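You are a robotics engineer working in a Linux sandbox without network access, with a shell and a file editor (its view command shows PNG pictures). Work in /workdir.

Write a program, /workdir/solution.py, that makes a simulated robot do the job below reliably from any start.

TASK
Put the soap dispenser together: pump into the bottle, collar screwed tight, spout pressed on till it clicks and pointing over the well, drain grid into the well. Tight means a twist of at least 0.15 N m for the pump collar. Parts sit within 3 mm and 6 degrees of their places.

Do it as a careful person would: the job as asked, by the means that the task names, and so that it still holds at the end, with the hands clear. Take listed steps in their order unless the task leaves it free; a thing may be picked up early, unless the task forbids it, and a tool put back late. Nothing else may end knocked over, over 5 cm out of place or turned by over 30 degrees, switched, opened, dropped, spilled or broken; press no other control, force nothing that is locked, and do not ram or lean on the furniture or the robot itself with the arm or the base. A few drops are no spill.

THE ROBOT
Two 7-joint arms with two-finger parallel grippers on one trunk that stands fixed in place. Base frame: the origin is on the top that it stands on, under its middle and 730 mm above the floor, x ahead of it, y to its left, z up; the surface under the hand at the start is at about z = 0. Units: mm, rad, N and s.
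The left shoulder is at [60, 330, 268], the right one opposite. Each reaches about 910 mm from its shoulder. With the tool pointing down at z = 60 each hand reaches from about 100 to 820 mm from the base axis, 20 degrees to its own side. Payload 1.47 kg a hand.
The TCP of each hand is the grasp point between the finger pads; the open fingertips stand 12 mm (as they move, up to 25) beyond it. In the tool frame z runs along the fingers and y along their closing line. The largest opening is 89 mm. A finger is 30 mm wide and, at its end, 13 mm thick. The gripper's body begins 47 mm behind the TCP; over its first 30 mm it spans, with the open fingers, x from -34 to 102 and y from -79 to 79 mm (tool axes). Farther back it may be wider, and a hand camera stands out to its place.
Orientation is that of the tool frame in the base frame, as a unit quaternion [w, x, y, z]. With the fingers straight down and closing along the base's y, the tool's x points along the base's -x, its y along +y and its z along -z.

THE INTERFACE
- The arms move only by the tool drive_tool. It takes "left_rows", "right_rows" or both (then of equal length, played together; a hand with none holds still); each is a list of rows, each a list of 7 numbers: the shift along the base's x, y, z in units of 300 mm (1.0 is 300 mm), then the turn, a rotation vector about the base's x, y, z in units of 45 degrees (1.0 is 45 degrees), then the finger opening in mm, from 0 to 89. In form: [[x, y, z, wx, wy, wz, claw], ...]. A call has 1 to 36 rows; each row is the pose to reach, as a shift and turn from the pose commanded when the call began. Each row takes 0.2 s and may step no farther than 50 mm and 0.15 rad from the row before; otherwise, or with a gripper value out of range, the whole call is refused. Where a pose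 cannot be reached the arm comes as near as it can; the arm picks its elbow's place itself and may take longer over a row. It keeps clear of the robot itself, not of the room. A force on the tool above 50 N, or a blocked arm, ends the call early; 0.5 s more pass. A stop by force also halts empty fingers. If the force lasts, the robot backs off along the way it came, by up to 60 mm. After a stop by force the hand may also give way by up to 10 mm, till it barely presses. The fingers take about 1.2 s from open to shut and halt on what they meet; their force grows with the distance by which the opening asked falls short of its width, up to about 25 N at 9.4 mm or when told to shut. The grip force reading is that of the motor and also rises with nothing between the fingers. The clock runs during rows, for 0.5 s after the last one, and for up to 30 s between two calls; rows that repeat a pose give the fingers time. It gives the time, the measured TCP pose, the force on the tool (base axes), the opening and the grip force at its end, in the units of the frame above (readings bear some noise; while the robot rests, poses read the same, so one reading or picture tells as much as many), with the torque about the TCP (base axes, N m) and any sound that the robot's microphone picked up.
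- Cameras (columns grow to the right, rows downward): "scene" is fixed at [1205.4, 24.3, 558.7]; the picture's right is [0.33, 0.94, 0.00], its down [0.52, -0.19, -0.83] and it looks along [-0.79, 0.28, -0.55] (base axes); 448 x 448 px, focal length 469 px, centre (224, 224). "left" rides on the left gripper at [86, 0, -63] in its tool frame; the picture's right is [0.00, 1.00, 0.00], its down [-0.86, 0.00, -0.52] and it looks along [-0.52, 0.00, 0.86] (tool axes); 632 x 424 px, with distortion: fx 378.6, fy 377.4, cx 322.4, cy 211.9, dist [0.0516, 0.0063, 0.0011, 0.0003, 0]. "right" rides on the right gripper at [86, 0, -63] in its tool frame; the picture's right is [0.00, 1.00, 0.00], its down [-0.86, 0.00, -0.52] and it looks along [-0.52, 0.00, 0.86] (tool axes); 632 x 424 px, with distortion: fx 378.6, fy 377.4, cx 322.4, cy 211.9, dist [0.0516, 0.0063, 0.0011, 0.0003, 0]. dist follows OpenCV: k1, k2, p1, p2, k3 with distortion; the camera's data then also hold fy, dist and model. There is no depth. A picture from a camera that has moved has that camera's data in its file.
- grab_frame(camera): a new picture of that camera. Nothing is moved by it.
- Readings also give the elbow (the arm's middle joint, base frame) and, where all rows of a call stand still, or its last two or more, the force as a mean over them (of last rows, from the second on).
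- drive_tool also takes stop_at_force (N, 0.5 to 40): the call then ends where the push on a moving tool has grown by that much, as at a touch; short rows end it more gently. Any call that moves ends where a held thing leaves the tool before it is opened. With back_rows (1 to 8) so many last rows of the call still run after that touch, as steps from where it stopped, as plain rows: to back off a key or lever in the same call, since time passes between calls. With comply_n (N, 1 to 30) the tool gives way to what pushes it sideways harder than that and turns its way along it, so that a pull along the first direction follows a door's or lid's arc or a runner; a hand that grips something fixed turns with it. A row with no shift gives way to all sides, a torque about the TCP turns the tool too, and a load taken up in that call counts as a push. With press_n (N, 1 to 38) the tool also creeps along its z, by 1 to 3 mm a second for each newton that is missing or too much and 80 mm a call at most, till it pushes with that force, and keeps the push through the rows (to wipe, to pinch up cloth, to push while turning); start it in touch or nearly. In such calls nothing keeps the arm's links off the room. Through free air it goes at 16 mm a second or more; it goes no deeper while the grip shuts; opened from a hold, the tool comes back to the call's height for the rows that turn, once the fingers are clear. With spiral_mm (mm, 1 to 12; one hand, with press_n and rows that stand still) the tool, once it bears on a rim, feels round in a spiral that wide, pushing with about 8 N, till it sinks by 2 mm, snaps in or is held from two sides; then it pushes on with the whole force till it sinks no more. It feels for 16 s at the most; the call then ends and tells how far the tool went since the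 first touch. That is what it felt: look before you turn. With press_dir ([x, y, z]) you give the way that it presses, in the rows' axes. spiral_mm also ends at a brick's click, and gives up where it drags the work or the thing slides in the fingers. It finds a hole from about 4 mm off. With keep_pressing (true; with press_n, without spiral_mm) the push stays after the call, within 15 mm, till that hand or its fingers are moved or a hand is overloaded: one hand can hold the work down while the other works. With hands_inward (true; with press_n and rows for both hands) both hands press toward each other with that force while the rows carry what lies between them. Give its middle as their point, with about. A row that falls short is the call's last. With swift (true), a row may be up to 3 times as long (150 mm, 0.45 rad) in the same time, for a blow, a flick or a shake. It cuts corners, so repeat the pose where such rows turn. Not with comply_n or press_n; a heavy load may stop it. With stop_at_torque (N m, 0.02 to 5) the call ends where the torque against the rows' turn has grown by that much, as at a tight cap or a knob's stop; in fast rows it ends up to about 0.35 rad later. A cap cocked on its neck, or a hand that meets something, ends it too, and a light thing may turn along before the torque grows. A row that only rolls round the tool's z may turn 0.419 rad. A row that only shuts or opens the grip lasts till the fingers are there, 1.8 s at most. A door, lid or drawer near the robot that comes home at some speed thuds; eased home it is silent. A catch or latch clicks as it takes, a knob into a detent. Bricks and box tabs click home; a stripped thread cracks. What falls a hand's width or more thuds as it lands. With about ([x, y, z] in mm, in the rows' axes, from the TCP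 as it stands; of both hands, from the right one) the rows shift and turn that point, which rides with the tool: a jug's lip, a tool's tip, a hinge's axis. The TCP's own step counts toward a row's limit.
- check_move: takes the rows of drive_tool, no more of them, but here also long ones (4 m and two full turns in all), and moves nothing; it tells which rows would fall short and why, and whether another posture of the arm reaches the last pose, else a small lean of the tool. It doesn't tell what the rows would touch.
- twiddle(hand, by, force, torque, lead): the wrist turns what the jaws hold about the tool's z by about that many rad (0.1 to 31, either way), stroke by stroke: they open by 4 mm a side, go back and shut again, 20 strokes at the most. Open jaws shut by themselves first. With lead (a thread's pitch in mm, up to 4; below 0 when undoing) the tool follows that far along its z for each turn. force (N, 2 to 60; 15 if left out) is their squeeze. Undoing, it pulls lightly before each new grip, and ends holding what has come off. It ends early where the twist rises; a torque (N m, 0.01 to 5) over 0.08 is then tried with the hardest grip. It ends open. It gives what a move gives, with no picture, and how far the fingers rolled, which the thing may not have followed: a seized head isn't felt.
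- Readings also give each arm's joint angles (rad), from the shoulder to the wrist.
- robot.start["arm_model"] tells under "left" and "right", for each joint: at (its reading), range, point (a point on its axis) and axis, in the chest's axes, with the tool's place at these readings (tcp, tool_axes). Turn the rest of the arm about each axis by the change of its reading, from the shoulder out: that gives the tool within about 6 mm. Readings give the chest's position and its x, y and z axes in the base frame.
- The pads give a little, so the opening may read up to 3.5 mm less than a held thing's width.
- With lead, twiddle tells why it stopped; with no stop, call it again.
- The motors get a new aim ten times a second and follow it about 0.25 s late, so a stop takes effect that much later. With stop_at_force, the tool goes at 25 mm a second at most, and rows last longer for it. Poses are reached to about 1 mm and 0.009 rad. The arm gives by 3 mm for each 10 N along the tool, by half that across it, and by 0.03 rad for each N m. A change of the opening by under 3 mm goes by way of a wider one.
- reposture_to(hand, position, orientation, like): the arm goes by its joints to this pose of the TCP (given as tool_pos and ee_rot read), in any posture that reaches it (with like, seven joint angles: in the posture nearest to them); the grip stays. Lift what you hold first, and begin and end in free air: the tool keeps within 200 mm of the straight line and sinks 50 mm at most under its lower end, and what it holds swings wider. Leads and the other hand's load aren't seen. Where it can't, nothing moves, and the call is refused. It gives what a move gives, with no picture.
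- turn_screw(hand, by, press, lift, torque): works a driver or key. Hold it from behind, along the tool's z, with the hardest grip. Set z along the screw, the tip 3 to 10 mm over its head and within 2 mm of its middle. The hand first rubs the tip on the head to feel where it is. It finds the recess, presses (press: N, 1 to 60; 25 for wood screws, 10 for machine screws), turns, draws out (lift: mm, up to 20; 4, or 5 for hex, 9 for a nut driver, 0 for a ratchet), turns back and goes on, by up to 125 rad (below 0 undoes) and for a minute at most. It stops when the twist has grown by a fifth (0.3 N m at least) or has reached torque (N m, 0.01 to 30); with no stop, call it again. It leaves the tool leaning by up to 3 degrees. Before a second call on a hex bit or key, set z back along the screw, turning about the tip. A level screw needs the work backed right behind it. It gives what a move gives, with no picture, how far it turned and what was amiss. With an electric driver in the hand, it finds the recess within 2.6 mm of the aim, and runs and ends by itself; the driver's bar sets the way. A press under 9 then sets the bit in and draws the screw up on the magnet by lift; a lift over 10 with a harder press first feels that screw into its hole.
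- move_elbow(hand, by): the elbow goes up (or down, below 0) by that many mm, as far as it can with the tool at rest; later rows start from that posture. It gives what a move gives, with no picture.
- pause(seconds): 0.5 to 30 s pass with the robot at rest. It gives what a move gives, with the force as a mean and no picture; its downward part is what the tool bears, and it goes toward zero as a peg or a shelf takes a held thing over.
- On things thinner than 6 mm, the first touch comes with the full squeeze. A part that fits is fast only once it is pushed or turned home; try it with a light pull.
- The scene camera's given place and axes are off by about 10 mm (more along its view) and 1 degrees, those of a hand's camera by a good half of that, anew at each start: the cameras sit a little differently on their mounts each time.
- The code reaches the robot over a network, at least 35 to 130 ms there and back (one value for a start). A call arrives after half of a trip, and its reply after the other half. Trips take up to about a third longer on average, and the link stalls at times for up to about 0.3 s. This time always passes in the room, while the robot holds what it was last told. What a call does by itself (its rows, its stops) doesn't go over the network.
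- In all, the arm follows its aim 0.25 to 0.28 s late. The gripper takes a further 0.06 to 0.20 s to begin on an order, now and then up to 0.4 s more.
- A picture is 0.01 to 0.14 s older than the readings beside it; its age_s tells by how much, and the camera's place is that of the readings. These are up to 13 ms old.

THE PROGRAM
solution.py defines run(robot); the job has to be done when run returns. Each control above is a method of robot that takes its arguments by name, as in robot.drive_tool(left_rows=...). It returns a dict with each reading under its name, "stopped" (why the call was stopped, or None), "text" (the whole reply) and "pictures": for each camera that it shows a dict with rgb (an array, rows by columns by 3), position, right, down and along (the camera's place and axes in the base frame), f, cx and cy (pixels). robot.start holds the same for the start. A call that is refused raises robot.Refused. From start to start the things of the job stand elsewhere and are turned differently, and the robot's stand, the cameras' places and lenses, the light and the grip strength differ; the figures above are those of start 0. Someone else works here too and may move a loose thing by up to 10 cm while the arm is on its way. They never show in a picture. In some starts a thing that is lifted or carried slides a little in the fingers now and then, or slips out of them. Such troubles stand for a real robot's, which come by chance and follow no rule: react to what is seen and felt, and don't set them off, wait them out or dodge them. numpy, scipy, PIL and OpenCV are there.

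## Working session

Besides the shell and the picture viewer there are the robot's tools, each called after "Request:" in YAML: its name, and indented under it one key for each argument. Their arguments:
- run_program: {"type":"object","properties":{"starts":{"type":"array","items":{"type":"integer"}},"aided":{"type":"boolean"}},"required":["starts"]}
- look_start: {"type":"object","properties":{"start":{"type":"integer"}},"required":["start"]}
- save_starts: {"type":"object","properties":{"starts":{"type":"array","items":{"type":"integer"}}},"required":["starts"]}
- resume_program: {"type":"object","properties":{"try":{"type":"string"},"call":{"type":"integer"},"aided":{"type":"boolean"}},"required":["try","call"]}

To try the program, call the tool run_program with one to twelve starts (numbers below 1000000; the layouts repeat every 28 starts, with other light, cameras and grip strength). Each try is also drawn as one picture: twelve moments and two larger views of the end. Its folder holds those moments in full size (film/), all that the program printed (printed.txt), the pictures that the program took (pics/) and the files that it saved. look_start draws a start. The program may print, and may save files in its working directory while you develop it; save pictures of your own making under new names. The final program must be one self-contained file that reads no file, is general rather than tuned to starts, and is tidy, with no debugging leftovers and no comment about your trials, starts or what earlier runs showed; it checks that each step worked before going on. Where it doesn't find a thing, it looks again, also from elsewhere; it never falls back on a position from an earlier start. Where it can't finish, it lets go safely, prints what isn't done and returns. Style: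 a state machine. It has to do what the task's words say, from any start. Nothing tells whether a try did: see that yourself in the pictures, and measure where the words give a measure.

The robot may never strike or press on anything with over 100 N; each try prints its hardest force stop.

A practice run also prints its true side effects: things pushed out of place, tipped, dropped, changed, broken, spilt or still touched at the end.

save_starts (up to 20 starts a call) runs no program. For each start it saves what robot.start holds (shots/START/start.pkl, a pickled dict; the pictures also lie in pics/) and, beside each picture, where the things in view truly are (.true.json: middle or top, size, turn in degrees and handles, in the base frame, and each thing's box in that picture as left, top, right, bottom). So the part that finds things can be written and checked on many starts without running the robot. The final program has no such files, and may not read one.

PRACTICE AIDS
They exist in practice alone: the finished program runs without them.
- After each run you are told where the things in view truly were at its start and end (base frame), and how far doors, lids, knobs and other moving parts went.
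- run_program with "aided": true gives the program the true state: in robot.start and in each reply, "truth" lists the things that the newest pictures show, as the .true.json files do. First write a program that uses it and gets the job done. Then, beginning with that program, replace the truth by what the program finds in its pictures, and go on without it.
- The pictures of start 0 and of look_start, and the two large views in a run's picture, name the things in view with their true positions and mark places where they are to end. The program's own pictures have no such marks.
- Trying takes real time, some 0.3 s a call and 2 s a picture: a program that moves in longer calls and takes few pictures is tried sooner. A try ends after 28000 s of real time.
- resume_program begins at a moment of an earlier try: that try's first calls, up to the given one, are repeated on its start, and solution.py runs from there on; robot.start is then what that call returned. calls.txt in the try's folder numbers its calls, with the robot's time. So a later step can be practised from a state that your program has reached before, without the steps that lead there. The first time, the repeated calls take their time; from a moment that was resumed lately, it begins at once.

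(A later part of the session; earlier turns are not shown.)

```bash
cd /workdir; cat dev/src/c_vision.py dev/src/d_arm.py
```

```text
# ---------------------------------------------------------------------------- pictures

ON_TABLE = (30, 30, 0, 0, 0, 30)
ANYHOW = (20, 20, 8, 12, 12, 20)
MOUNT_DOUBT = (6, 6, 8, 0.6, 0.6, 0.6)
FAINTEST = 2.5      # the least step in colour that counts as an edge


def grown(mask, pixels):
    return cv2.dilate(mask, np.ones((2 * pixels + 1, 2 * pixels + 1), np.uint8))


class View:
    """A picture of the hand camera, with the camera's and the tool's place."""

    def __init__(self, picture, tool, gap, mount):
        self.rgb = cv2.GaussianBlur(np.asarray(picture["rgb"], np.float32), (0, 0), 0.7)
        self.size = np.array(self.rgb.shape[1::-1])
        axes = np.array([picture["right"], picture["down"], picture["along"]], float).T
        self.given = Pose(picture["position"], Rotation.from_matrix(axes).as_matrix())
        self.focal = np.array([picture["f"], picture.get("fy", picture["f"])])
        self.centre = np.array([picture["cx"], picture["cy"]])
        self.lens = np.array(picture.get("dist", np.zeros(5)), float)
        self.tool, self.gap = tool, gap
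        self.remount(mount)

    def remount(self, mount):
        self.eye = self.given @ mount
        self.aim = self.eye.p - self.eye.R[:, 2] * self.eye.p[2] / self.eye.R[2, 2]     # on the table
        self.fingers = self.silhouette([self.tool @ box(*b) for b in finger_boxes(self.gap)])

    def pixels(self, local):
        """Pixels of points given in the camera's frame."""
        x, y = np.clip(local[:, :2] / np.maximum(local[:, 2:], 1.0), -2.5, 2.5).T
        k1, k2, p1, p2, _ = self.lens
        r = x * x + y * y
        gain = 1 + k1 * r + k2 * r * r
        bent = np.c_[x * gain + 2 * p1 * x * y + p2 * (r + 2 * x * x),
                     y * gain + 2 * p2 * x * y + p1 * (r + 2 * y * y)]
        return bent * self.focal + self.centre

    def project(self, points):
        return self.pixels(self.eye.inv() @ points)

    def inside(self, pixels, margin=0):
        return ((pixels >= margin) & (pixels <= self.size - 1 - margin)).all(-1)

    def read(self, image, pixels):
        """The image's values at the pixels, which are rows by columns by 2."""
        where = np.ascontiguousarray(pixels, np.float32)
        return cv2.remap(image, where, None, cv2.INTER_LINEAR, borderMode=cv2.BORDER_REPLICATE)

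    def silhouette(self, solids):
        mask = np.zeros(self.rgb.shape[:2], np.uint8)
        for solid in solids:
            corners = np.round(self.project(solid) * 8).astype(np.int32)
            cv2.fillConvexPoly(mask, cv2.convexHull(corners), 1, shift=3)
        return mask

    def colours(self):
        """For each colour the pixels that a thing of it may show, with the table taken as white."""
        grey = self.rgb.mean(2)
        low, high = np.percentile(grey, [55, 90])
        white = np.median(self.rgb[(grey >= low) & (grey <= high)], axis=0)
        red, green, blue = np.moveaxis(self.rgb / white, 2, 0)
        light = (red + green + blue) / 3
        warm, yellow = (red - green) / (light + 0.1), (green - blue) / (light + 0.1)
        plain = (np.abs(warm) < 0.07) & (np.abs(yellow) < 0.1)
        masks = {"teal": (warm < -0.06) & (yellow > -0.1), "wood": (warm > 0.1) & (yellow > 0.12),
                 "black": plain & (light < 0.5), "pale": plain & (light > 0.5), "metal": plain & (light > 0.3)}
        return {colour: mask.astype(np.uint8) for colour, mask in masks.items()}

    def table(self):
        """The part of the picture that the smooth, pale table top spans."""
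        grey = self.rgb.mean(2)
        grain = cv2.blur(np.abs(cv2.blur(grey, (3, 3)) - cv2.blur(grey, (7, 7))), (11, 11))
        pale = self.colours["pale"] > 0
        smooth = pale & (grain < 2 * np.percentile(grain[pale], 25))
        patches, _ = cv2.findContours(smooth.astype(np.uint8), cv2.RETR_EXTERNAL, cv2.CHAIN_APPROX_SIMPLE)
        patches = [patch for patch in patches if cv2.contourArea(patch) > 2500]
        mask = np.zeros(grey.shape, np.uint8)
        if patches:
            cv2.fillConvexPoly(mask, cv2.convexHull(np.vstack(patches)), 1)
        return grown(mask, 14)

    def bare(self):
        """Where the picture shows the table with nothing on it."""
        grey = cv2.GaussianBlur(self.rgb.mean(2), (0, 0), 1.2)
        rough = cv2.morphologyEx(grey, cv2.MORPH_GRADIENT, np.ones((3, 3), np.uint8)) > 9
        return self.colours["pale"] & self.table & (1 - grown(rough.astype(np.uint8) | self.fingers, 4))

    def covered(self, mask, pixels):
        u, v = np.clip(np.round(pixels), 0, self.size - 1).astype(int).T
        return mask[v, u] > 0


def along_loop(points, pixels, spacing):
    """Evenly spaced points on a closed line, and the line's normals in the picture."""
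    steps = np.roll(pixels, -1, 0) - pixels
    lengths = np.linalg.norm(steps, axis=1) + 1e-9
    ends = np.r_[0, np.cumsum(lengths)]
    marks = np.arange(spacing / 2, ends[-1], spacing)
    side = np.searchsorted(ends, marks) - 1
    share = ((marks - ends[side]) / lengths[side])[:, None]
    spots = points[side] * (1 - share) + np.roll(points, -1, 0)[side] * share
    return spots, steps[side, ::-1] * [1, -1] / lengths[side, None]


def model_edges(shape, project, eye, spacing):
    """Points on the outlines and creases that are seen from the eye, in the shape's frame."""
    found = []
    for solid in shape.outlined:
        pixels = project(solid)
        hull = cv2.convexHull(pixels.astype(np.float32), returnPoints=False)[:, 0]
        found.append(along_loop(solid[hull], pixels[hull], spacing))
    outline_count = sum(len(points) for points, _ in found)
    found += [along_loop(crease, project(crease), spacing) for crease in shape.creases]
    points, normals = (np.vstack(column) for column in zip(*found))
    outline = np.arange(len(points)) < outline_count
    seen = ~shape.hides(points, eye)
    return points[seen], normals[seen], outline[seen]


class Edges:
    """A shape's edges as a view should show them, and the steps in the picture near them."""

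    def __init__(self, view, shape, pose, others, reach):
        self.view = view
        eye = view.eye.p
        points, normals, outline = model_edges(
            shape, lambda p: view.project(pose @ p), pose.inv() @ eye, spacing=3)
        placed = pose @ points
        pixels = view.project(placed)
        outmost = outline & ~view.covered(view.silhouette([pose @ s for s in shape.outlined]), pixels + 2.5 * normals)
        wanted = outmost | ~outline | (shape.colour != "teal")
        for other, where in others:
            if np.linalg.norm(where.p - pose.p) < 260:
                wanted[wanted] = ~other.hides(where.inv() @ placed[wanted], where.inv() @ eye, -0.5)
        usable = wanted & view.inside(pixels, 4) & ~view.covered(grown(view.fingers, 3), pixels)
        self.tolerance = max(1.2, 0.55 * view.focal[0] / np.linalg.norm(pose @ shape.middle - eye))
        self.share_in_view = usable.sum() / max(wanted.sum(), 1)
        self.points, self.normals, self.pixels = points[usable], normals[usable], pixels[usable]
        self.just_inside = (pixels - 3 * normals)[usable & outmost]
        if usable.any():
            self.offsets, self.strengths = self.steps(reach)
        else:
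            self.offsets = self.strengths = np.zeros((0, 3))

    def steps(self, reach):
        """The three clearest steps in colour across each edge point."""
        offsets = np.arange(-reach - 1.0, reach + 1.1, 0.5)
        line = self.pixels[:, None] + offsets[None, :, None] * self.normals[:, None]
        sideways = self.normals[:, None, ::-1] * [1, -1]
        profile = sum(self.view.read(self.view.rgb, line + k * sideways) for k in range(-2, 3)) / 5
        slope = np.linalg.norm(profile[:, 2:] - profile[:, :-2], axis=2)
        before, here, after = slope[:, :-2], slope[:, 1:-1], slope[:, 2:]
        peaks = np.where((here > before) & (here >= after), here, 0)
        exact = offsets[2:-2] + 0.25 * (before - after) / np.minimum(before - 2 * here + after, -1e-6)
        best = np.argsort(-peaks, axis=1)[:, :3]
        return np.take_along_axis(exact, best, 1), np.take_along_axis(peaks, best, 1)

    def shift(self, pose, eye):
        """How far each edge point moves across its edge with the shape and the camera so placed."""
        pixels = self.view.pixels(eye.inv() @ pose @ self.points)
        return ((pixels - self.pixels) * self.normals).sum(1)

    def match(self, shift, scale):
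        """Each point's distance from its likeliest step, and the trust in that."""
        misses = self.offsets - shift[:, None]
        trust = self.strengths ** 2 / (self.strengths ** 2 + FAINTEST ** 2) / (1 + (misses / scale) ** 2)
        best = (trust * self.strengths ** 0.2).argmax(1)[:, None]
        return np.take_along_axis(misses, best, 1)[:, 0], np.take_along_axis(trust, best, 1)[:, 0]

    def support(self):
        """The share of the edge points that the picture bears out."""
        hits = ((np.abs(self.offsets) < self.tolerance) & (self.strengths > FAINTEST)).any(1)
        return hits.sum() / max(len(hits), 25)


def fit(views, shape, pose, doubt, others=(), reaches=(7, 4, 2), closing=None, mount=None):
    """Moves the shape until its edges lie on those of the pictures.

    doubt is how far it may be off along and about the axes (0 holds it): those of the base or,
    given the fingers' closing line, y along that and z along the shape's own. With a mount the
    camera's seat on the hand is fitted too. Gives the pose and the mount.
    """
    doubts = np.r_[doubt, MOUNT_DOUBT if mount else np.zeros(6)].astype(float)
    free = np.nonzero(doubts)[0]
    axes = np.eye(3)
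    if closing is not None:
        across = np.cross(closing, pose.R[:, 2])
        axes = np.c_[across, np.cross(pose.R[:, 2], across), pose.R[:, 2]]
    axes = np.kron(np.eye(2), axes)

    def placed(values):
        seat = mount and mount.nudged(values[6:])
        return pose.nudged(axes @ values[:6]), seat

    def shifts(edges, values):
        where, seat = placed(values)
        return [e.shift(where, e.view.given @ seat if seat else e.view.eye) for e in edges]

    values = np.zeros(12)
    for reach in reaches:
        edges = [Edges(view, shape, placed(values)[0], others, reach) for view in views]
        now = np.concatenate(shifts(edges, values))
        slopes = np.array([np.concatenate(shifts(edges, values + 0.01 * np.eye(12)[k])) - now
                           for k in free]).T / 0.01
        for scale in reach * np.array([0.6, 0.45, 0.35, 0.25]):
            matches = [e.match(s, scale) for e, s in zip(edges, shifts(edges, values))]
            misses, trust = (np.concatenate(column) for column in zip(*matches))
            weighted = slopes.T * trust / max(scale, 1.0) ** 2
            stiffness = 1 / doubts[free] ** 2
            values[free] += np.linalg.solve(weighted @ slopes + np.diag(stiffness),
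                                            weighted @ misses - stiffness * values[free])
        if mount:
            for view in views:
                view.remount(placed(values)[1])
    return placed(values)


def credit(view, shape, pose, others=(), share=0.25):
    """How well the view shows the shape at that pose, from 0 to 1; that share of it has to be in view."""
    edges = Edges(view, shape, pose, others, 3)
    colour = view.covered(view.colours[shape.colour], edges.just_inside).sum() / max(len(edges.just_inside), 1)
    return edges.support() * min(1.0, colour / 0.5) * min(1.0, edges.share_in_view / share)


def scored_fit(views, shape, start, doubt, others, share=0.25, reaches=(7, 4, 2), closing=None):
    """The credit and the pose of a fit from that start."""
    pose, _ = fit(views, shape, start, doubt, others, reaches, closing)
    return np.mean([credit(view, shape, pose, others, share) for view in views]), pose


def best_of(fits):
    return max(fits, key=lambda entry: entry[0], default=(0.0, None))


def best_fit(views, shape, starts, doubt, others, share=0.25):
    """The credit and the pose of the best of the fits from these starts."""
    def tried(start, reaches=(7, 4, 2)):
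        return scored_fit(views, shape, start, doubt, others, share, reaches)

    if not starts:
        return 0.0, None
    score, pose = best_of(map(tried, starts))
    if score < 0.9:
        score, pose = best_of([(score, pose), tried(starts[0], (2, 2, 2)), tried(starts[0], (14, 8, 4, 2))])
    return best_of([(score, pose)] + [tried(pose @ alike, (2, 1.5)) for alike in shape.alikes])


def fit_in_hand(view, shape, known, others):
    """The credit and the pose of a held part: the known pose, unless it has clearly slid, swung or rolled."""
    pads, closing = view.tool @ (0, 0, pad_middle(view.gap)), view.tool.R[:, 1]
    rolls = bool(shape.period)

    def held(pose):
        return touches_pads(view.tool.inv() @ pose @ shape.cloud, view.gap)

    def slid(start, reaches=(14, 7, 4, 2)):
        score, pose = scored_fit([view], shape, start, (4, 1, 4, 0.5, 8, 4 * rolls), others, 0.25, reaches, closing)
        return held(pose) * score - 0.002 * np.linalg.norm(known.step_to(pose)), pose

    kept = scored_fit([view], shape, known, (0.2, 0.2, 0.2, 0.1, 0.2, 0.2 * rolls), others, closing=closing)
    if kept[0] > 0.78:
        return kept
    starts = [Pose(pads + view.tool.R[:, 0] * aside, spin(swing * closing)) @ known.shifted(-pads - drop * UP)
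              for aside in (0, -7, 7) for drop in (0, 6, 12, 18) for swing in (0, -12, 12, -25, 25, -40, 40, -55, 55)]
    starts += [known @ Pose(R=turn("z", yaw)) for yaw in (-12, -6, 6, 12) if shape is SPOUT]
    moved = best_of([slid(start) for start in starts if held(start)]
                    + [slid(known.shifted(-drop * UP), (5, 3, 2)) for drop in range(0, 19, 2)])
    moved = best_of([moved] + [slid(moved[1] @ alike, (2, 1.5)) for alike in shape.alikes])
    return moved if moved[0] > kept[0] + 0.12 else kept


def direction_maps(view, allowed, xs, ys, z):
    """For eight directions, where the picture laid out on the plane at z has an edge across it."""
    cell = xs[1] - xs[0]
    plane = np.stack(np.broadcast_arrays(xs[None, :], ys[:, None], z), axis=-1)
    pixels = view.project(plane.reshape(-1, 3)).reshape(len(ys), len(xs), 2)
    blur = 0.4 * cell * view.focal[0] / max(view.eye.p[2] - z, 50)
    flat = view.read(cv2.GaussianBlur(view.rgb, (0, 0), blur), pixels)
    slope = (cv2.Sobel(flat, -1, 1, 0) + 1j * cv2.Sobel(flat, -1, 0, 1)) / 4
    tensor = (slope ** 2).sum(2)
    field = tensor / (np.abs(tensor) + 14.0 ** 2) * view.read(allowed, pixels) * view.inside(pixels, 2)
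    answers = [np.maximum((field * np.exp(-1j * np.pi * k / 4)).real, 0).astype(np.float32) for k in range(8)]
    maps = np.array([cv2.blur(cv2.dilate(answer ** 2, np.ones((2, 2))), (2, 2), anchor=(0, 0)) for answer in answers])
    return maps - 0.7 * maps.mean(0)


def candidates(view, shape, rest, centre, span, others, count=5):
    """The likeliest poses of a shape that rests so, within span (x, y) of the centre."""
    extent = np.linalg.norm((rest @ shape.corners)[:, :2], axis=1).max()
    cell = np.clip(extent / 36, 1.5, 3.0)
    margin = int(extent / cell) + 2
    xs, ys = (c + cell * np.arange(-int(s / cell) - margin, int(s / cell) + margin + 1) for c, s in zip(centre, span))

    def from_above(points):
        points = rest @ points
        return points[:, :2] * 400 / (400 - points[:, 2:])

    points, normals, _ = model_edges(shape, from_above, rest.inv() @ (400 * UP), spacing=cell)
    chosen = np.linspace(0, len(points) - 1, 90).astype(int)
    points, across = rest @ points[chosen], np.degrees(np.arctan2(*normals[chosen].T[::-1]))
    levels = np.round(points[:, 2] / 6)
    taken = view.silhouette([where @ solid for other, where in others for solid in other.solids]) | view.fingers
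    allowed = grown(view.colours[shape.colour], 3) & (1 - grown(taken, 3))
    if shape.colour not in ("teal", "wood"):
        allowed &= view.table
    maps = {level: direction_maps(view, allowed.astype(np.float32), xs, ys, points[levels == level, 2].mean())
            for level in set(levels)}
    period = shape.period if abs(rest.R[2, 2]) > 0.999 else 360
    rows, columns = len(ys) - 2 * margin, len(xs) - 2 * margin
    best, best_yaw = np.zeros((2, rows, columns), np.float32)
    for yaw in np.arange(0, max(period, 1), 5):
        score = np.zeros_like(best)
        cells = np.round((points @ turn("z", yaw).T)[:, :2] / cell).astype(int) + margin
        for (i, j), level, direction in zip(cells, levels, np.round((across + yaw) / 22.5).astype(int) % 8):
            score += maps[level][direction, j:j + rows, i:i + columns]
        best_yaw[score > best] = yaw
        best = np.maximum(best, score)
    peaks = np.argwhere((best == cv2.dilate(best, np.ones((7, 7)))) & (best > 0.08 * len(points)))
    peaks = sorted(peaks, key=lambda peak: -best[tuple(peak)])[:count]
    return [Pose((xs[i + margin], ys[j + margin], 0), turn("z", best_yaw[j, i])) @ rest for j, i in peaks]


def free_spots(views, cell=8):
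    """Places on the table round which these views show nothing."""
    xs, ys = np.arange(400, 900, cell), np.arange(-250, 750, cell)
    cells = box(xs, ys, [0])
    bare = np.zeros(len(cells), np.uint8)
    for view in views:
        pixels = view.project(cells)
        bare |= view.inside(pixels) & view.covered(view.bare, pixels)
    room = cv2.distanceTransform(np.pad(bare.reshape(len(xs), len(ys)), 1), cv2.DIST_L2, 5)[1:-1, 1:-1]
    return cells[room.ravel() * cell > min(65, 0.9 * room.max() * cell)]

# ---------------------------------------------------------------------------- the arm

OPEN = 89.0
SHOULDER = np.array([60.0, 330.0, 268.0])
CAMERA = np.array([86.0, 0.0, -64.0])
SIGHT = np.array([-0.517, 0.0, 0.856])
DOWN = np.diag([1.0, -1.0, -1.0])


class Setback(Exception):
    """A step did not work out."""


def aimed(heading, lean=0.0, side=0.0):
    """Tool axes: fingers down, the camera on the side of heading, leaning toward it by lean."""
    return turn("z", heading) @ turn("x", side) @ turn("y", -lean) @ DOWN


def swing_of(R):
    """The rotation vector that takes the fingers from straight down to their direction."""
    axis = np.cross(-UP, R[:, 2])
    return axis / (np.linalg.norm(axis) + 1e-9) * np.degrees(np.arccos(np.clip(-R[2, 2], -1, 1)))


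def heading_of(R):
    return Pose(R=spin(-swing_of(R)) @ R).yaw


def viewpoint(target, heading, lean, distance):
    """The tool's pose from which the camera looks at the target from that distance."""
    R = aimed(heading, lean)
    return Pose(target - R @ (CAMERA + distance * SIGHT), R)


def between(start, end, share):
    """A pose on the way; the wrist rolls through heading 0, never across its end stop."""
    def mixed(first, last):
        return first + share * (last - first)

    swing, heading = mixed(swing_of(start.R), swing_of(end.R)), mixed(heading_of(start.R), heading_of(end.R))
    return Pose(mixed(start.p, end.p), spin(swing) @ aimed(heading))


def line(start, end, step):
    """Poses from start to end that lie at most step apart."""
    angle = np.linalg.norm(swing_of(end.R) - swing_of(start.R)) + abs(heading_of(end.R) - heading_of(start.R))
    count = max(1, int(np.ceil(max(np.linalg.norm(end.p - start.p) / step, angle / 6))))
    return [between(start, end, k / count) for k in range(1, count + 1)]


def tool_pose(reply, hand):
    axes = Rotation.from_quat(np.roll(reply[hand + "_ee_rot"], -1)).as_matrix()
    return Pose(reply[hand + "_tool_pos"], axes)


def row(origin, pose, opening):
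    step = origin.step_to(pose)
    return [*(step[:3] / 300).tolist(), *(step[3:] / 45).tolist(), float(opening)]


class Arm:
    """The left arm and its camera. tool is the measured pose, aim the commanded one."""

    def __init__(self, robot):
        self.robot = robot
        self.mount = Pose()
        self.opening = OPEN
        self.clicked = False    # whether the last that was heard of the spout was its snap
        self.take(robot.start)
        self.aim = self.tool

    def take(self, reply):
        self.reply = reply
        self.tool = tool_pose(reply, "left")
        self.gap = reply["left_finger_gap"]
        self.joints = reply["left_joint angles"]
        self.force = np.array(reply.get("left_mean force", reply["left_contact_force"]))
        for sound in re.findall("snap|pop", "".join(re.findall("heard:.*", reply["text"]))):
            self.clicked = sound == "snap"
        return reply

    def reposture(self, pose):
        """Goes to the pose with the elbow up and the wrist in the middle of its range."""
        quaternion = np.roll(Rotation.from_matrix(pose.R).as_quat(), 1)
        self.take(self.robot.reposture_to(hand="left", position=pose.p.tolist(),
                                          orientation=quaternion.tolist(), like=[0, 0.3, 0, 1.5, 0, 1.2, 0]))
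        self.aim = pose

    def play(self, poses, **options):
        """Runs through the poses, one a row. Gives why it was stopped, or None."""
        while poses:
            count = 1
            while count < min(len(poses), 36) and np.linalg.norm(self.aim.step_to(poses[count])[3:]) < 170:
                count += 1
            batch, poses = poses[:count], poses[count:]
            rows = [row(self.aim, pose, self.opening) for pose in batch]
            reply = self.take(self.robot.drive_tool(left_rows=rows, **options))
            stopped = reply["stopped"] or ("out of reach" if "out of reach" in reply["text"] else None)
            self.aim = self.tool if stopped else batch[-1]
            if stopped:
                return stopped
        return None

    def go(self, *stops, step=30.0, hold=2, **options):
        poses = []
        for stop in stops:
            poses += line(poses[-1] if poses else self.aim, stop, step)
        return self.play(poses + poses[-1:] * hold, **options)

    def move(self, *stops, **options):
        """Like go, where nothing should be in the way."""
        stopped = self.go(*stops, **options)
        if stopped:
            raise Setback("the arm was stopped: " + stopped.split(": ")[-1].split(";")[0])

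    def approach(self, goal, step=5.0):
        """Goes gently to the goal and makes up for what the arm falls short of it."""
        self.move(goal, step=step, stop_at_force=4.5)
        for _ in range(2):
            miss = self.tool.step_to(goal)
            if np.linalg.norm(miss[:3]) < 0.9 and np.linalg.norm(miss[3:]) < 0.8:
                break
            self.move(self.aim.nudged(0.7 * miss), step=3)
        self.aim = between(goal, self.tool, 0.3)

    def sink(self, depth, force, step=1.0):
        """Feels its way straight down. True if it met that force."""
        return bool(self.go(self.aim.shifted(-depth * UP), step=step, hold=1, stop_at_force=force))

    def set_fingers(self, opening):
        self.opening = opening
        self.play([self.aim] * 3)

    def twiddle(self, turns, torque):
        """Screws on what is between the fingers. True if the twist rose to the torque."""
        reply = self.take(self.robot.twiddle(hand="left", by=2 * np.pi * turns, force=20, torque=torque, lead=PITCH))
        self.aim, self.opening = self.tool, self.gap
        roll = -np.degrees(self.joints[6])
        shares = np.linspace(0, 1, int(abs(roll) / 7) + 2)
        self.play([self.aim.nudged(np.r_[0, 0, 0, roll * share * UP]) for share in shares])
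        return "twist" in (reply["stopped"] or "")

    def park_right(self):
        """Lifts the right hand out of the left one's way."""
        start = tool_pose(self.robot.start, "right")
        if start.p[1] > -200:
            raised = Pose((*start.p[:2], 420), start.R)
            poses = line(start, raised, 30) + line(raised, Pose((380, -230, 420), start.R), 30)
            self.take(self.robot.drive_tool(right_rows=[row(start, pose, OPEN) for pose in poses]))

    def look(self):
        picture = self.robot.grab_frame(camera="left")["pictures"]["left"]
        return View(picture, self.tool, self.gap, self.mount)
```

```bash
cd /workdir; cat dev/src/e_plan.py
```

```text
# ---------------------------------------------------------------------------- planning

STRETCH = 643.0
PLAY = 12.0         # how much wider than a part the fingers are opened
HAND_BOXES = [((-29, 29), (-52, 52), (-62, -47)), ((-35, 35), (-52, 52), (-80, -62)),
              ((-38, 38), (-52, 52), (-185, -80)), ((-60, 60), (-60, 60), (-300, -185)),
              ((-57, -30), (-16, 16), (-124, -80)), ((72, 111), (-23, 23), (-105, -62)),
              ((30, 95), (-23, 23), (-130, -85)), ((-8, 8), (-88, 88), (-92, -42))]
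HAND_CORNERS = np.vstack([box(*b) for b in HAND_BOXES])
POSTURES = np.array([aimed(0, lean, side) for lean in range(-36, 57, 4) for side in range(-48, 49, 4)])


@dataclasses.dataclass(frozen=True, eq=False)
class Handle:
    """Where fingers can hold a part: they close along the frame's y, or anyhow across its z if it is round."""

    frame: Pose
    width: float
    round: bool


@dataclasses.dataclass(frozen=True, eq=False)
class Part:
    """A part to be fitted, and how it is held and put in its place."""

    shape: Shape
    seat: Pose          # its place when let go, in the dispenser's frame
    entry: float        # how far above that place it first may touch
    snug: float         # how far above that place the fit gets close
    floor: float        # the height on it that the fingertips stay above
    width: float
    lift: float         # how far it has to rise to come free
    lean: float         # the hand's preferred lean
    skews: tuple        # how far the closing line may turn from its y; () if it is round
    lies: tuple         # the ways it can lie on the table, the best first
    handles: tuple      # where it can be held for laying it down elsewhere

    @property
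    def name(self):
        return self.shape.name

    def rests(self):
        """Its poses on the table, with its middle over the origin."""
        return [Pose((*-R[:2] @ self.shape.middle, -(self.shape.corners @ R[2]).min()), R) for R in self.lies]

    def holds(self):
        """The tool's poses, in the part's frame, that suit fitting it, each with its cost, the cheapest first."""
        if self.skews:
            headings = [(half + skew, abs(skew) + half / 20) for half in (0, 180) for skew in self.skews]
        else:
            headings = [(heading, 0) for heading in range(0, 360, 10)]
        sides = (0, -3, 3, -6, 6) if self.skews else (0,)
        options = itertools.product(headings, range(-52, 53, 4), sides, (0, -6, 6))
        return sorted(((cost + abs(lean - self.lean) + 6 * abs(side) + 3 * abs(offset),
                        self.hold(aimed(heading, lean, side), offset))
                       for (heading, cost), lean, side, offset in options), key=cost_of)

    def hold(self, R, offset=0.0):
        """The tool's pose, in the part's frame, with these axes and as low as the fingertips may go."""
        rise = 2.5 + 8 * abs(R[2, 2]) + 16 * abs(R[2, 0]) + offset * R[2, 0] + (self.width / 2 + 10) * abs(R[2, 1])
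        return Pose((self.floor + rise) * UP - R @ (offset, 0, pad_middle(self.width)), R)


UPRIGHT, OVERTURNED = np.eye(3), turn("x", 180)
PARTS = (
    Part(PUMP, seat=Pose((NECK_X, 0, NECK_TOP - FLANGE)), entry=FLANGE, snug=38, floor=FLANGE + 2, width=14,
         lift=102, lean=8, skews=(), lies=(turn("y", 83.7),),
         handles=(Handle(Pose((0, 0, 70)), 16, True), Handle(Pose((0, 0, 112)), 14, True))),
    Part(COLLAR, seat=Pose((NECK_X, 0, 103)), entry=45, snug=9, floor=0, width=36,
         lift=12, lean=0, skews=(), lies=(UPRIGHT, turn("y", 90), OVERTURNED),
         handles=(Handle(Pose((0, 0, 7)), 36, True), Handle(Pose((0, 0, 8.5), turn("x", 90)), 17, False))),
    Part(SPOUT, seat=Pose((NECK_X, 0, 138)), entry=10, snug=10, floor=0, width=26,
         lift=12, lean=0, skews=(0, -12, 12, -22, 22),
         lies=(UPRIGHT, turn("xy", (90, 9.7)), turn("xy", (-90, 9.7)), OVERTURNED),
         handles=(Handle(Pose((0, 0, 11)), 26, True), Handle(Pose((32, 0, 18), turn("y", 90)), 7, True))),
    Part(GRID, seat=Pose((WELL_X, 0, WELL_FLOOR)), entry=30, snug=30, floor=DECK - 1, width=22,
         lift=12, lean=-20, skews=(0,), lies=(UPRIGHT, turn("x", 134), turn("y", 155.4)),
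         handles=(Handle(Pose((0, 0, 24)), 22, False),
                  *(Handle(Pose((x, 0, 6)), 64, False) for x in (-36, 0, 36)),
                  *(Handle(Pose((0, y, 6), turn("x", 90)), 12, False) for y in (-27, 27)))),
)


def cost_of(option):
    return option[0]


def cloud_of(things):
    return np.vstack([np.zeros((0, 3))] + [pose @ shape.cloud for shape, pose in things])


def stretch(tool):
    """How far the wrist is from the shoulder with the tool so."""
    flange = tool @ (0, 0, -247) - SHOULDER
    along = flange @ tool.R[:, 2]
    return np.hypot(along, np.sqrt(flange @ flange - along ** 2) - 76)


def azimuth(point):
    return np.degrees(np.arctan2(*(point - SHOULDER)[1::-1]))


def within_reach(tool):
    """The pose, with the fingers leaning outward as far as is needed to reach it."""
    axis = turn("z", azimuth(tool.p)) @ [0, -2, 0]
    for _ in range(25):
        if stretch(tool) > STRETCH - 8:
            tool = tool.nudged(np.r_[0, 0, 0, axis])
    return tool


@functools.cache
def tip_corners(width):
    """The corners of the fingertips as they close on a thing of that width."""
    outer = (width + PLAY) / 2 + 13
    return box((-16, 16), (-outer, outer), [fingertip(width)])


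def clearance(tool, opening, cloud, load=None, deftness=1):
    """The distance, up to 20, of the hand and its load from the cloud and, but for the fingers, from the table.

    That of the fingertips, whose place is known best, counts deftness times.
    """
    inner, tip = opening / 2, fingertip(opening)
    boxes = [((-16, 16), (inner, inner + 14), (-30, tip)), ((-16, 16), (inner, inner + 31), (-60, tip - 45)), *HAND_BOXES]
    corners = HAND_CORNERS
    if load is not None:
        extent = np.vstack([load, load * (1, -1, 1)])
        boxes.append(np.c_[extent.min(0) - 7, extent.max(0) + 7])
        corners = np.vstack([corners, load])
    low, high = np.moveaxis(np.array(boxes, float), 2, 0)
    local = tool.inv() @ cloud
    local[:, 1] = np.abs(local[:, 1])
    local = local[((local > low.min(0) - 20) & (local < high.max(0) + 20)).all(1), None]
    beyond = np.maximum(np.maximum(low - local, local - high), 0)
    distances = np.sqrt(np.einsum("ijk,ijk->ij", beyond, beyond).min(0, initial=400))
    return min(deftness * distances[0], *distances[1:], (tool @ corners)[:, 2].min())


def strain(tools, width, cloud):
    """How awkward these poses of the tool are; infinite if one can't be taken."""
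    reach = max(stretch(tool) for tool in tools)
    roll = max(abs(wrap(heading_of(tool.R) - azimuth(tool.p))) for tool in tools)
    if reach > STRETCH or roll > 140:
        return np.inf
    room = 20
    for tool in tools:
        room = min(room, clearance(tool, width + PLAY, cloud, deftness=3))
        if room < 3.5:
            return np.inf
    return max(reach - STRETCH + 20, 0) + max(roll - 100, 0) / 2 + roll / 20 + 0.4 * max(15 - room, 0) ** 2


def way_down(part, tool):
    """The poses from which the hand looks at a part on its way to this grasp."""
    near = tool @ Pose((0, 0, -45 if part.shape is PUMP else -27))
    return [within_reach(near.shifted(45 * UP)), within_reach(near)]


def way_up(part, tool):
    """The poses by which the hand lifts a part from this grasp."""
    free = tool.shifted(part.lift * UP)
    return [free, within_reach(free.shifted(25 * UP)), within_reach(free.shifted(50 * UP))]


def way_in(part, tool, dispenser):
    """The poses by which the held part comes to its place, from that place upward; the grid passes the nozzle."""
    hover = tool.shifted((part.entry + 10) * UP)
    return [tool, hover, hover.shifted(dispenser.R @ (35 if part.shape is GRID else 0, 0, 18))]


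def grasp_strain(part, tool, width, cloud, failed):
    """How awkward it is to take the part with this pose of the tool."""
    if (tool.R[2, 2] > -0.55 or stretch(tool) > STRETCH or (tool @ tip_corners(width))[:, 2].min() < 1
            or any(np.linalg.norm(tool.step_to(other)) < 15 for other in failed)
            or strain([tool], width, cloud) == np.inf):
        return np.inf
    return strain([tool, *way_down(part, tool), *way_up(part, tool)], width, cloud)


def best_seat(part, grip, dispenser, cloud):
    """The cost and the pose of the part's place, turned as suits the hand that holds it so."""
    seats = [dispenser @ part.seat @ Pose(R=turn("z", yaw)) for yaw in np.arange(0, 360, part.shape.period or 15)]
    return min(((strain(way_in(part, seat @ grip.inv(), dispenser), part.width, cloud), seat) for seat in seats),
               key=cost_of)


def squared(part, grip):
    """The grip once the pads have centred the part and set its axis along their faces."""
    pads = np.array([0, 0, pad_middle(part.width)])
    axis = grip.R[:, 2]
    grip = Pose(pads, spin(np.degrees(np.cross(axis, axis * (1, 0, 1))))) @ grip.shifted(-pads)
    return grip.shifted((0, -grip.p[1], 0))


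def best_grasp(part, pose, dispenser, cloud, failed):
    """The easiest pose of the tool from which the part can be lifted and fitted, or None."""
    best, lowest, seat_costs = None, np.inf, {}
    for cost, hold in part.holds:
        if cost >= lowest:
            break
        cost += grasp_strain(part, pose @ hold, part.width, cloud, failed)
        if cost < lowest:
            grip = squared(part, hold.inv())
            key = tuple(np.round(grip.R.ravel() if part.skews else grip.R[:, 2], 2))
            if key not in seat_costs:
                seat_costs[key] = best_seat(part, grip, dispenser, cloud)[0]
            cost += seat_costs[key]
        if cost < lowest:
            best, lowest = pose @ hold, cost
    return best


def best_posture(part, grip, width):
    """The cost and the pose of the tool that leaves the held part over the origin, as near its best rest as may be."""
    ups = POSTURES[:, 2]
    bottom = (grip @ part.shape.corners @ ups.T).min(0)
    hand = np.minimum((tip_corners(width) @ ups.T).min(0) - 1, (HAND_CORNERS @ ups.T).min(0) - 4)
    middle = grip @ part.shape.middle
    amiss = np.abs(np.degrees(np.arccos(np.clip(ups @ grip.R[:, 2], -1, 1))) - part.rests[0].tilt)
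    lean = np.degrees(np.arccos(-ups[:, 2]))
    costs = 2 * amiss + 0.3 * lean + (ups @ middle - bottom) + 100 * np.maximum(bottom - hand, 0)
    best = costs.argmin()
    R = POSTURES[best]
    return costs[best], Pose((*-R[:2] @ middle, -min(bottom[best], hand[best])), R)


def handle_grasps(part, pose):
    """Poses of the tool at the part's handles, with the fingertips clear of what it lies on, and the widths."""
    support = max((pose @ part.shape.corners)[:, 2].min(), 0)
    for handle in part.handles:
        for roll, pitch in itertools.product(range(0, 360, 12 if handle.round else 180), range(0, 360, 6)):
            pads = pose @ handle.frame @ Pose(R=turn("yz", (pitch, roll)))
            if pads.R[2, 2] < -0.55:
                tool = pads @ Pose((0, 0, -pad_middle(handle.width)))
                upward = pads.R[2] * (1, 0, 1)
                wanting = support + 2 - (tool @ tip_corners(handle.width))[:, 2].min()
                shift = upward / (upward @ upward) * max(wanting, 0)
                if shift[2] > (-9 if handle.width > 20 else -6):
                    yield tool @ Pose(shift), handle.width


def best_handle(part, pose, cloud, failed):
    """The pose of the tool and the width by which the part is best moved and righted, or None."""
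    own = pose @ part.shape.cloud
    options = [(best_posture(part, tool.inv() @ pose, width)[0] + 0.5 * np.linalg.norm(swing_of(tool.R)), tool, width)
               for tool, width in handle_grasps(part, pose) if clearance(tool, width + 5, own) > 0.5]
    best, lowest = None, np.inf
    for cost, tool, width in sorted(options, key=cost_of):
        if cost >= lowest:
            break
        cost += grasp_strain(part, tool, width, cloud, failed) / 2
        if cost < lowest:
            best, lowest = (tool, width), cost
    return best


def best_release(part, grip, width, spots, cloud, near):
    """The pose of the tool that lays the held part down with room round it and its top toward the robot."""
    _, posture = best_posture(part, grip, width)
    room = cKDTree(cloud[:, :2]).query(spots[:, :2])[0]
    reach = np.linalg.norm((spots - SHOULDER)[:, :2], axis=1)
    costs = np.maximum(130 - room, 0) + np.abs(reach - 590) / 2 + np.linalg.norm((spots - near)[:, :2], axis=1) / 8
    options = []
    for number, heading in itertools.product(costs.argsort()[:90:6], range(-140, 141, 20)):
        tool = Pose(spots[number], turn("z", heading)) @ posture
        outward = turn("z", azimuth(tool.p))[:, 0] @ (tool @ grip).R[:, 2]
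        way = [tool, within_reach(tool.shifted(50 * UP)), within_reach(tool @ Pose((0, 0, -35)))]
        options.append((costs[number] + 40 * outward + strain(way, width, cloud), tool))
    cost, tool = min(options, key=cost_of, default=(np.inf, None))
    if cost == np.inf:
        raise Setback("there is no room to lay the %s down" % part.name)
    return tool
```

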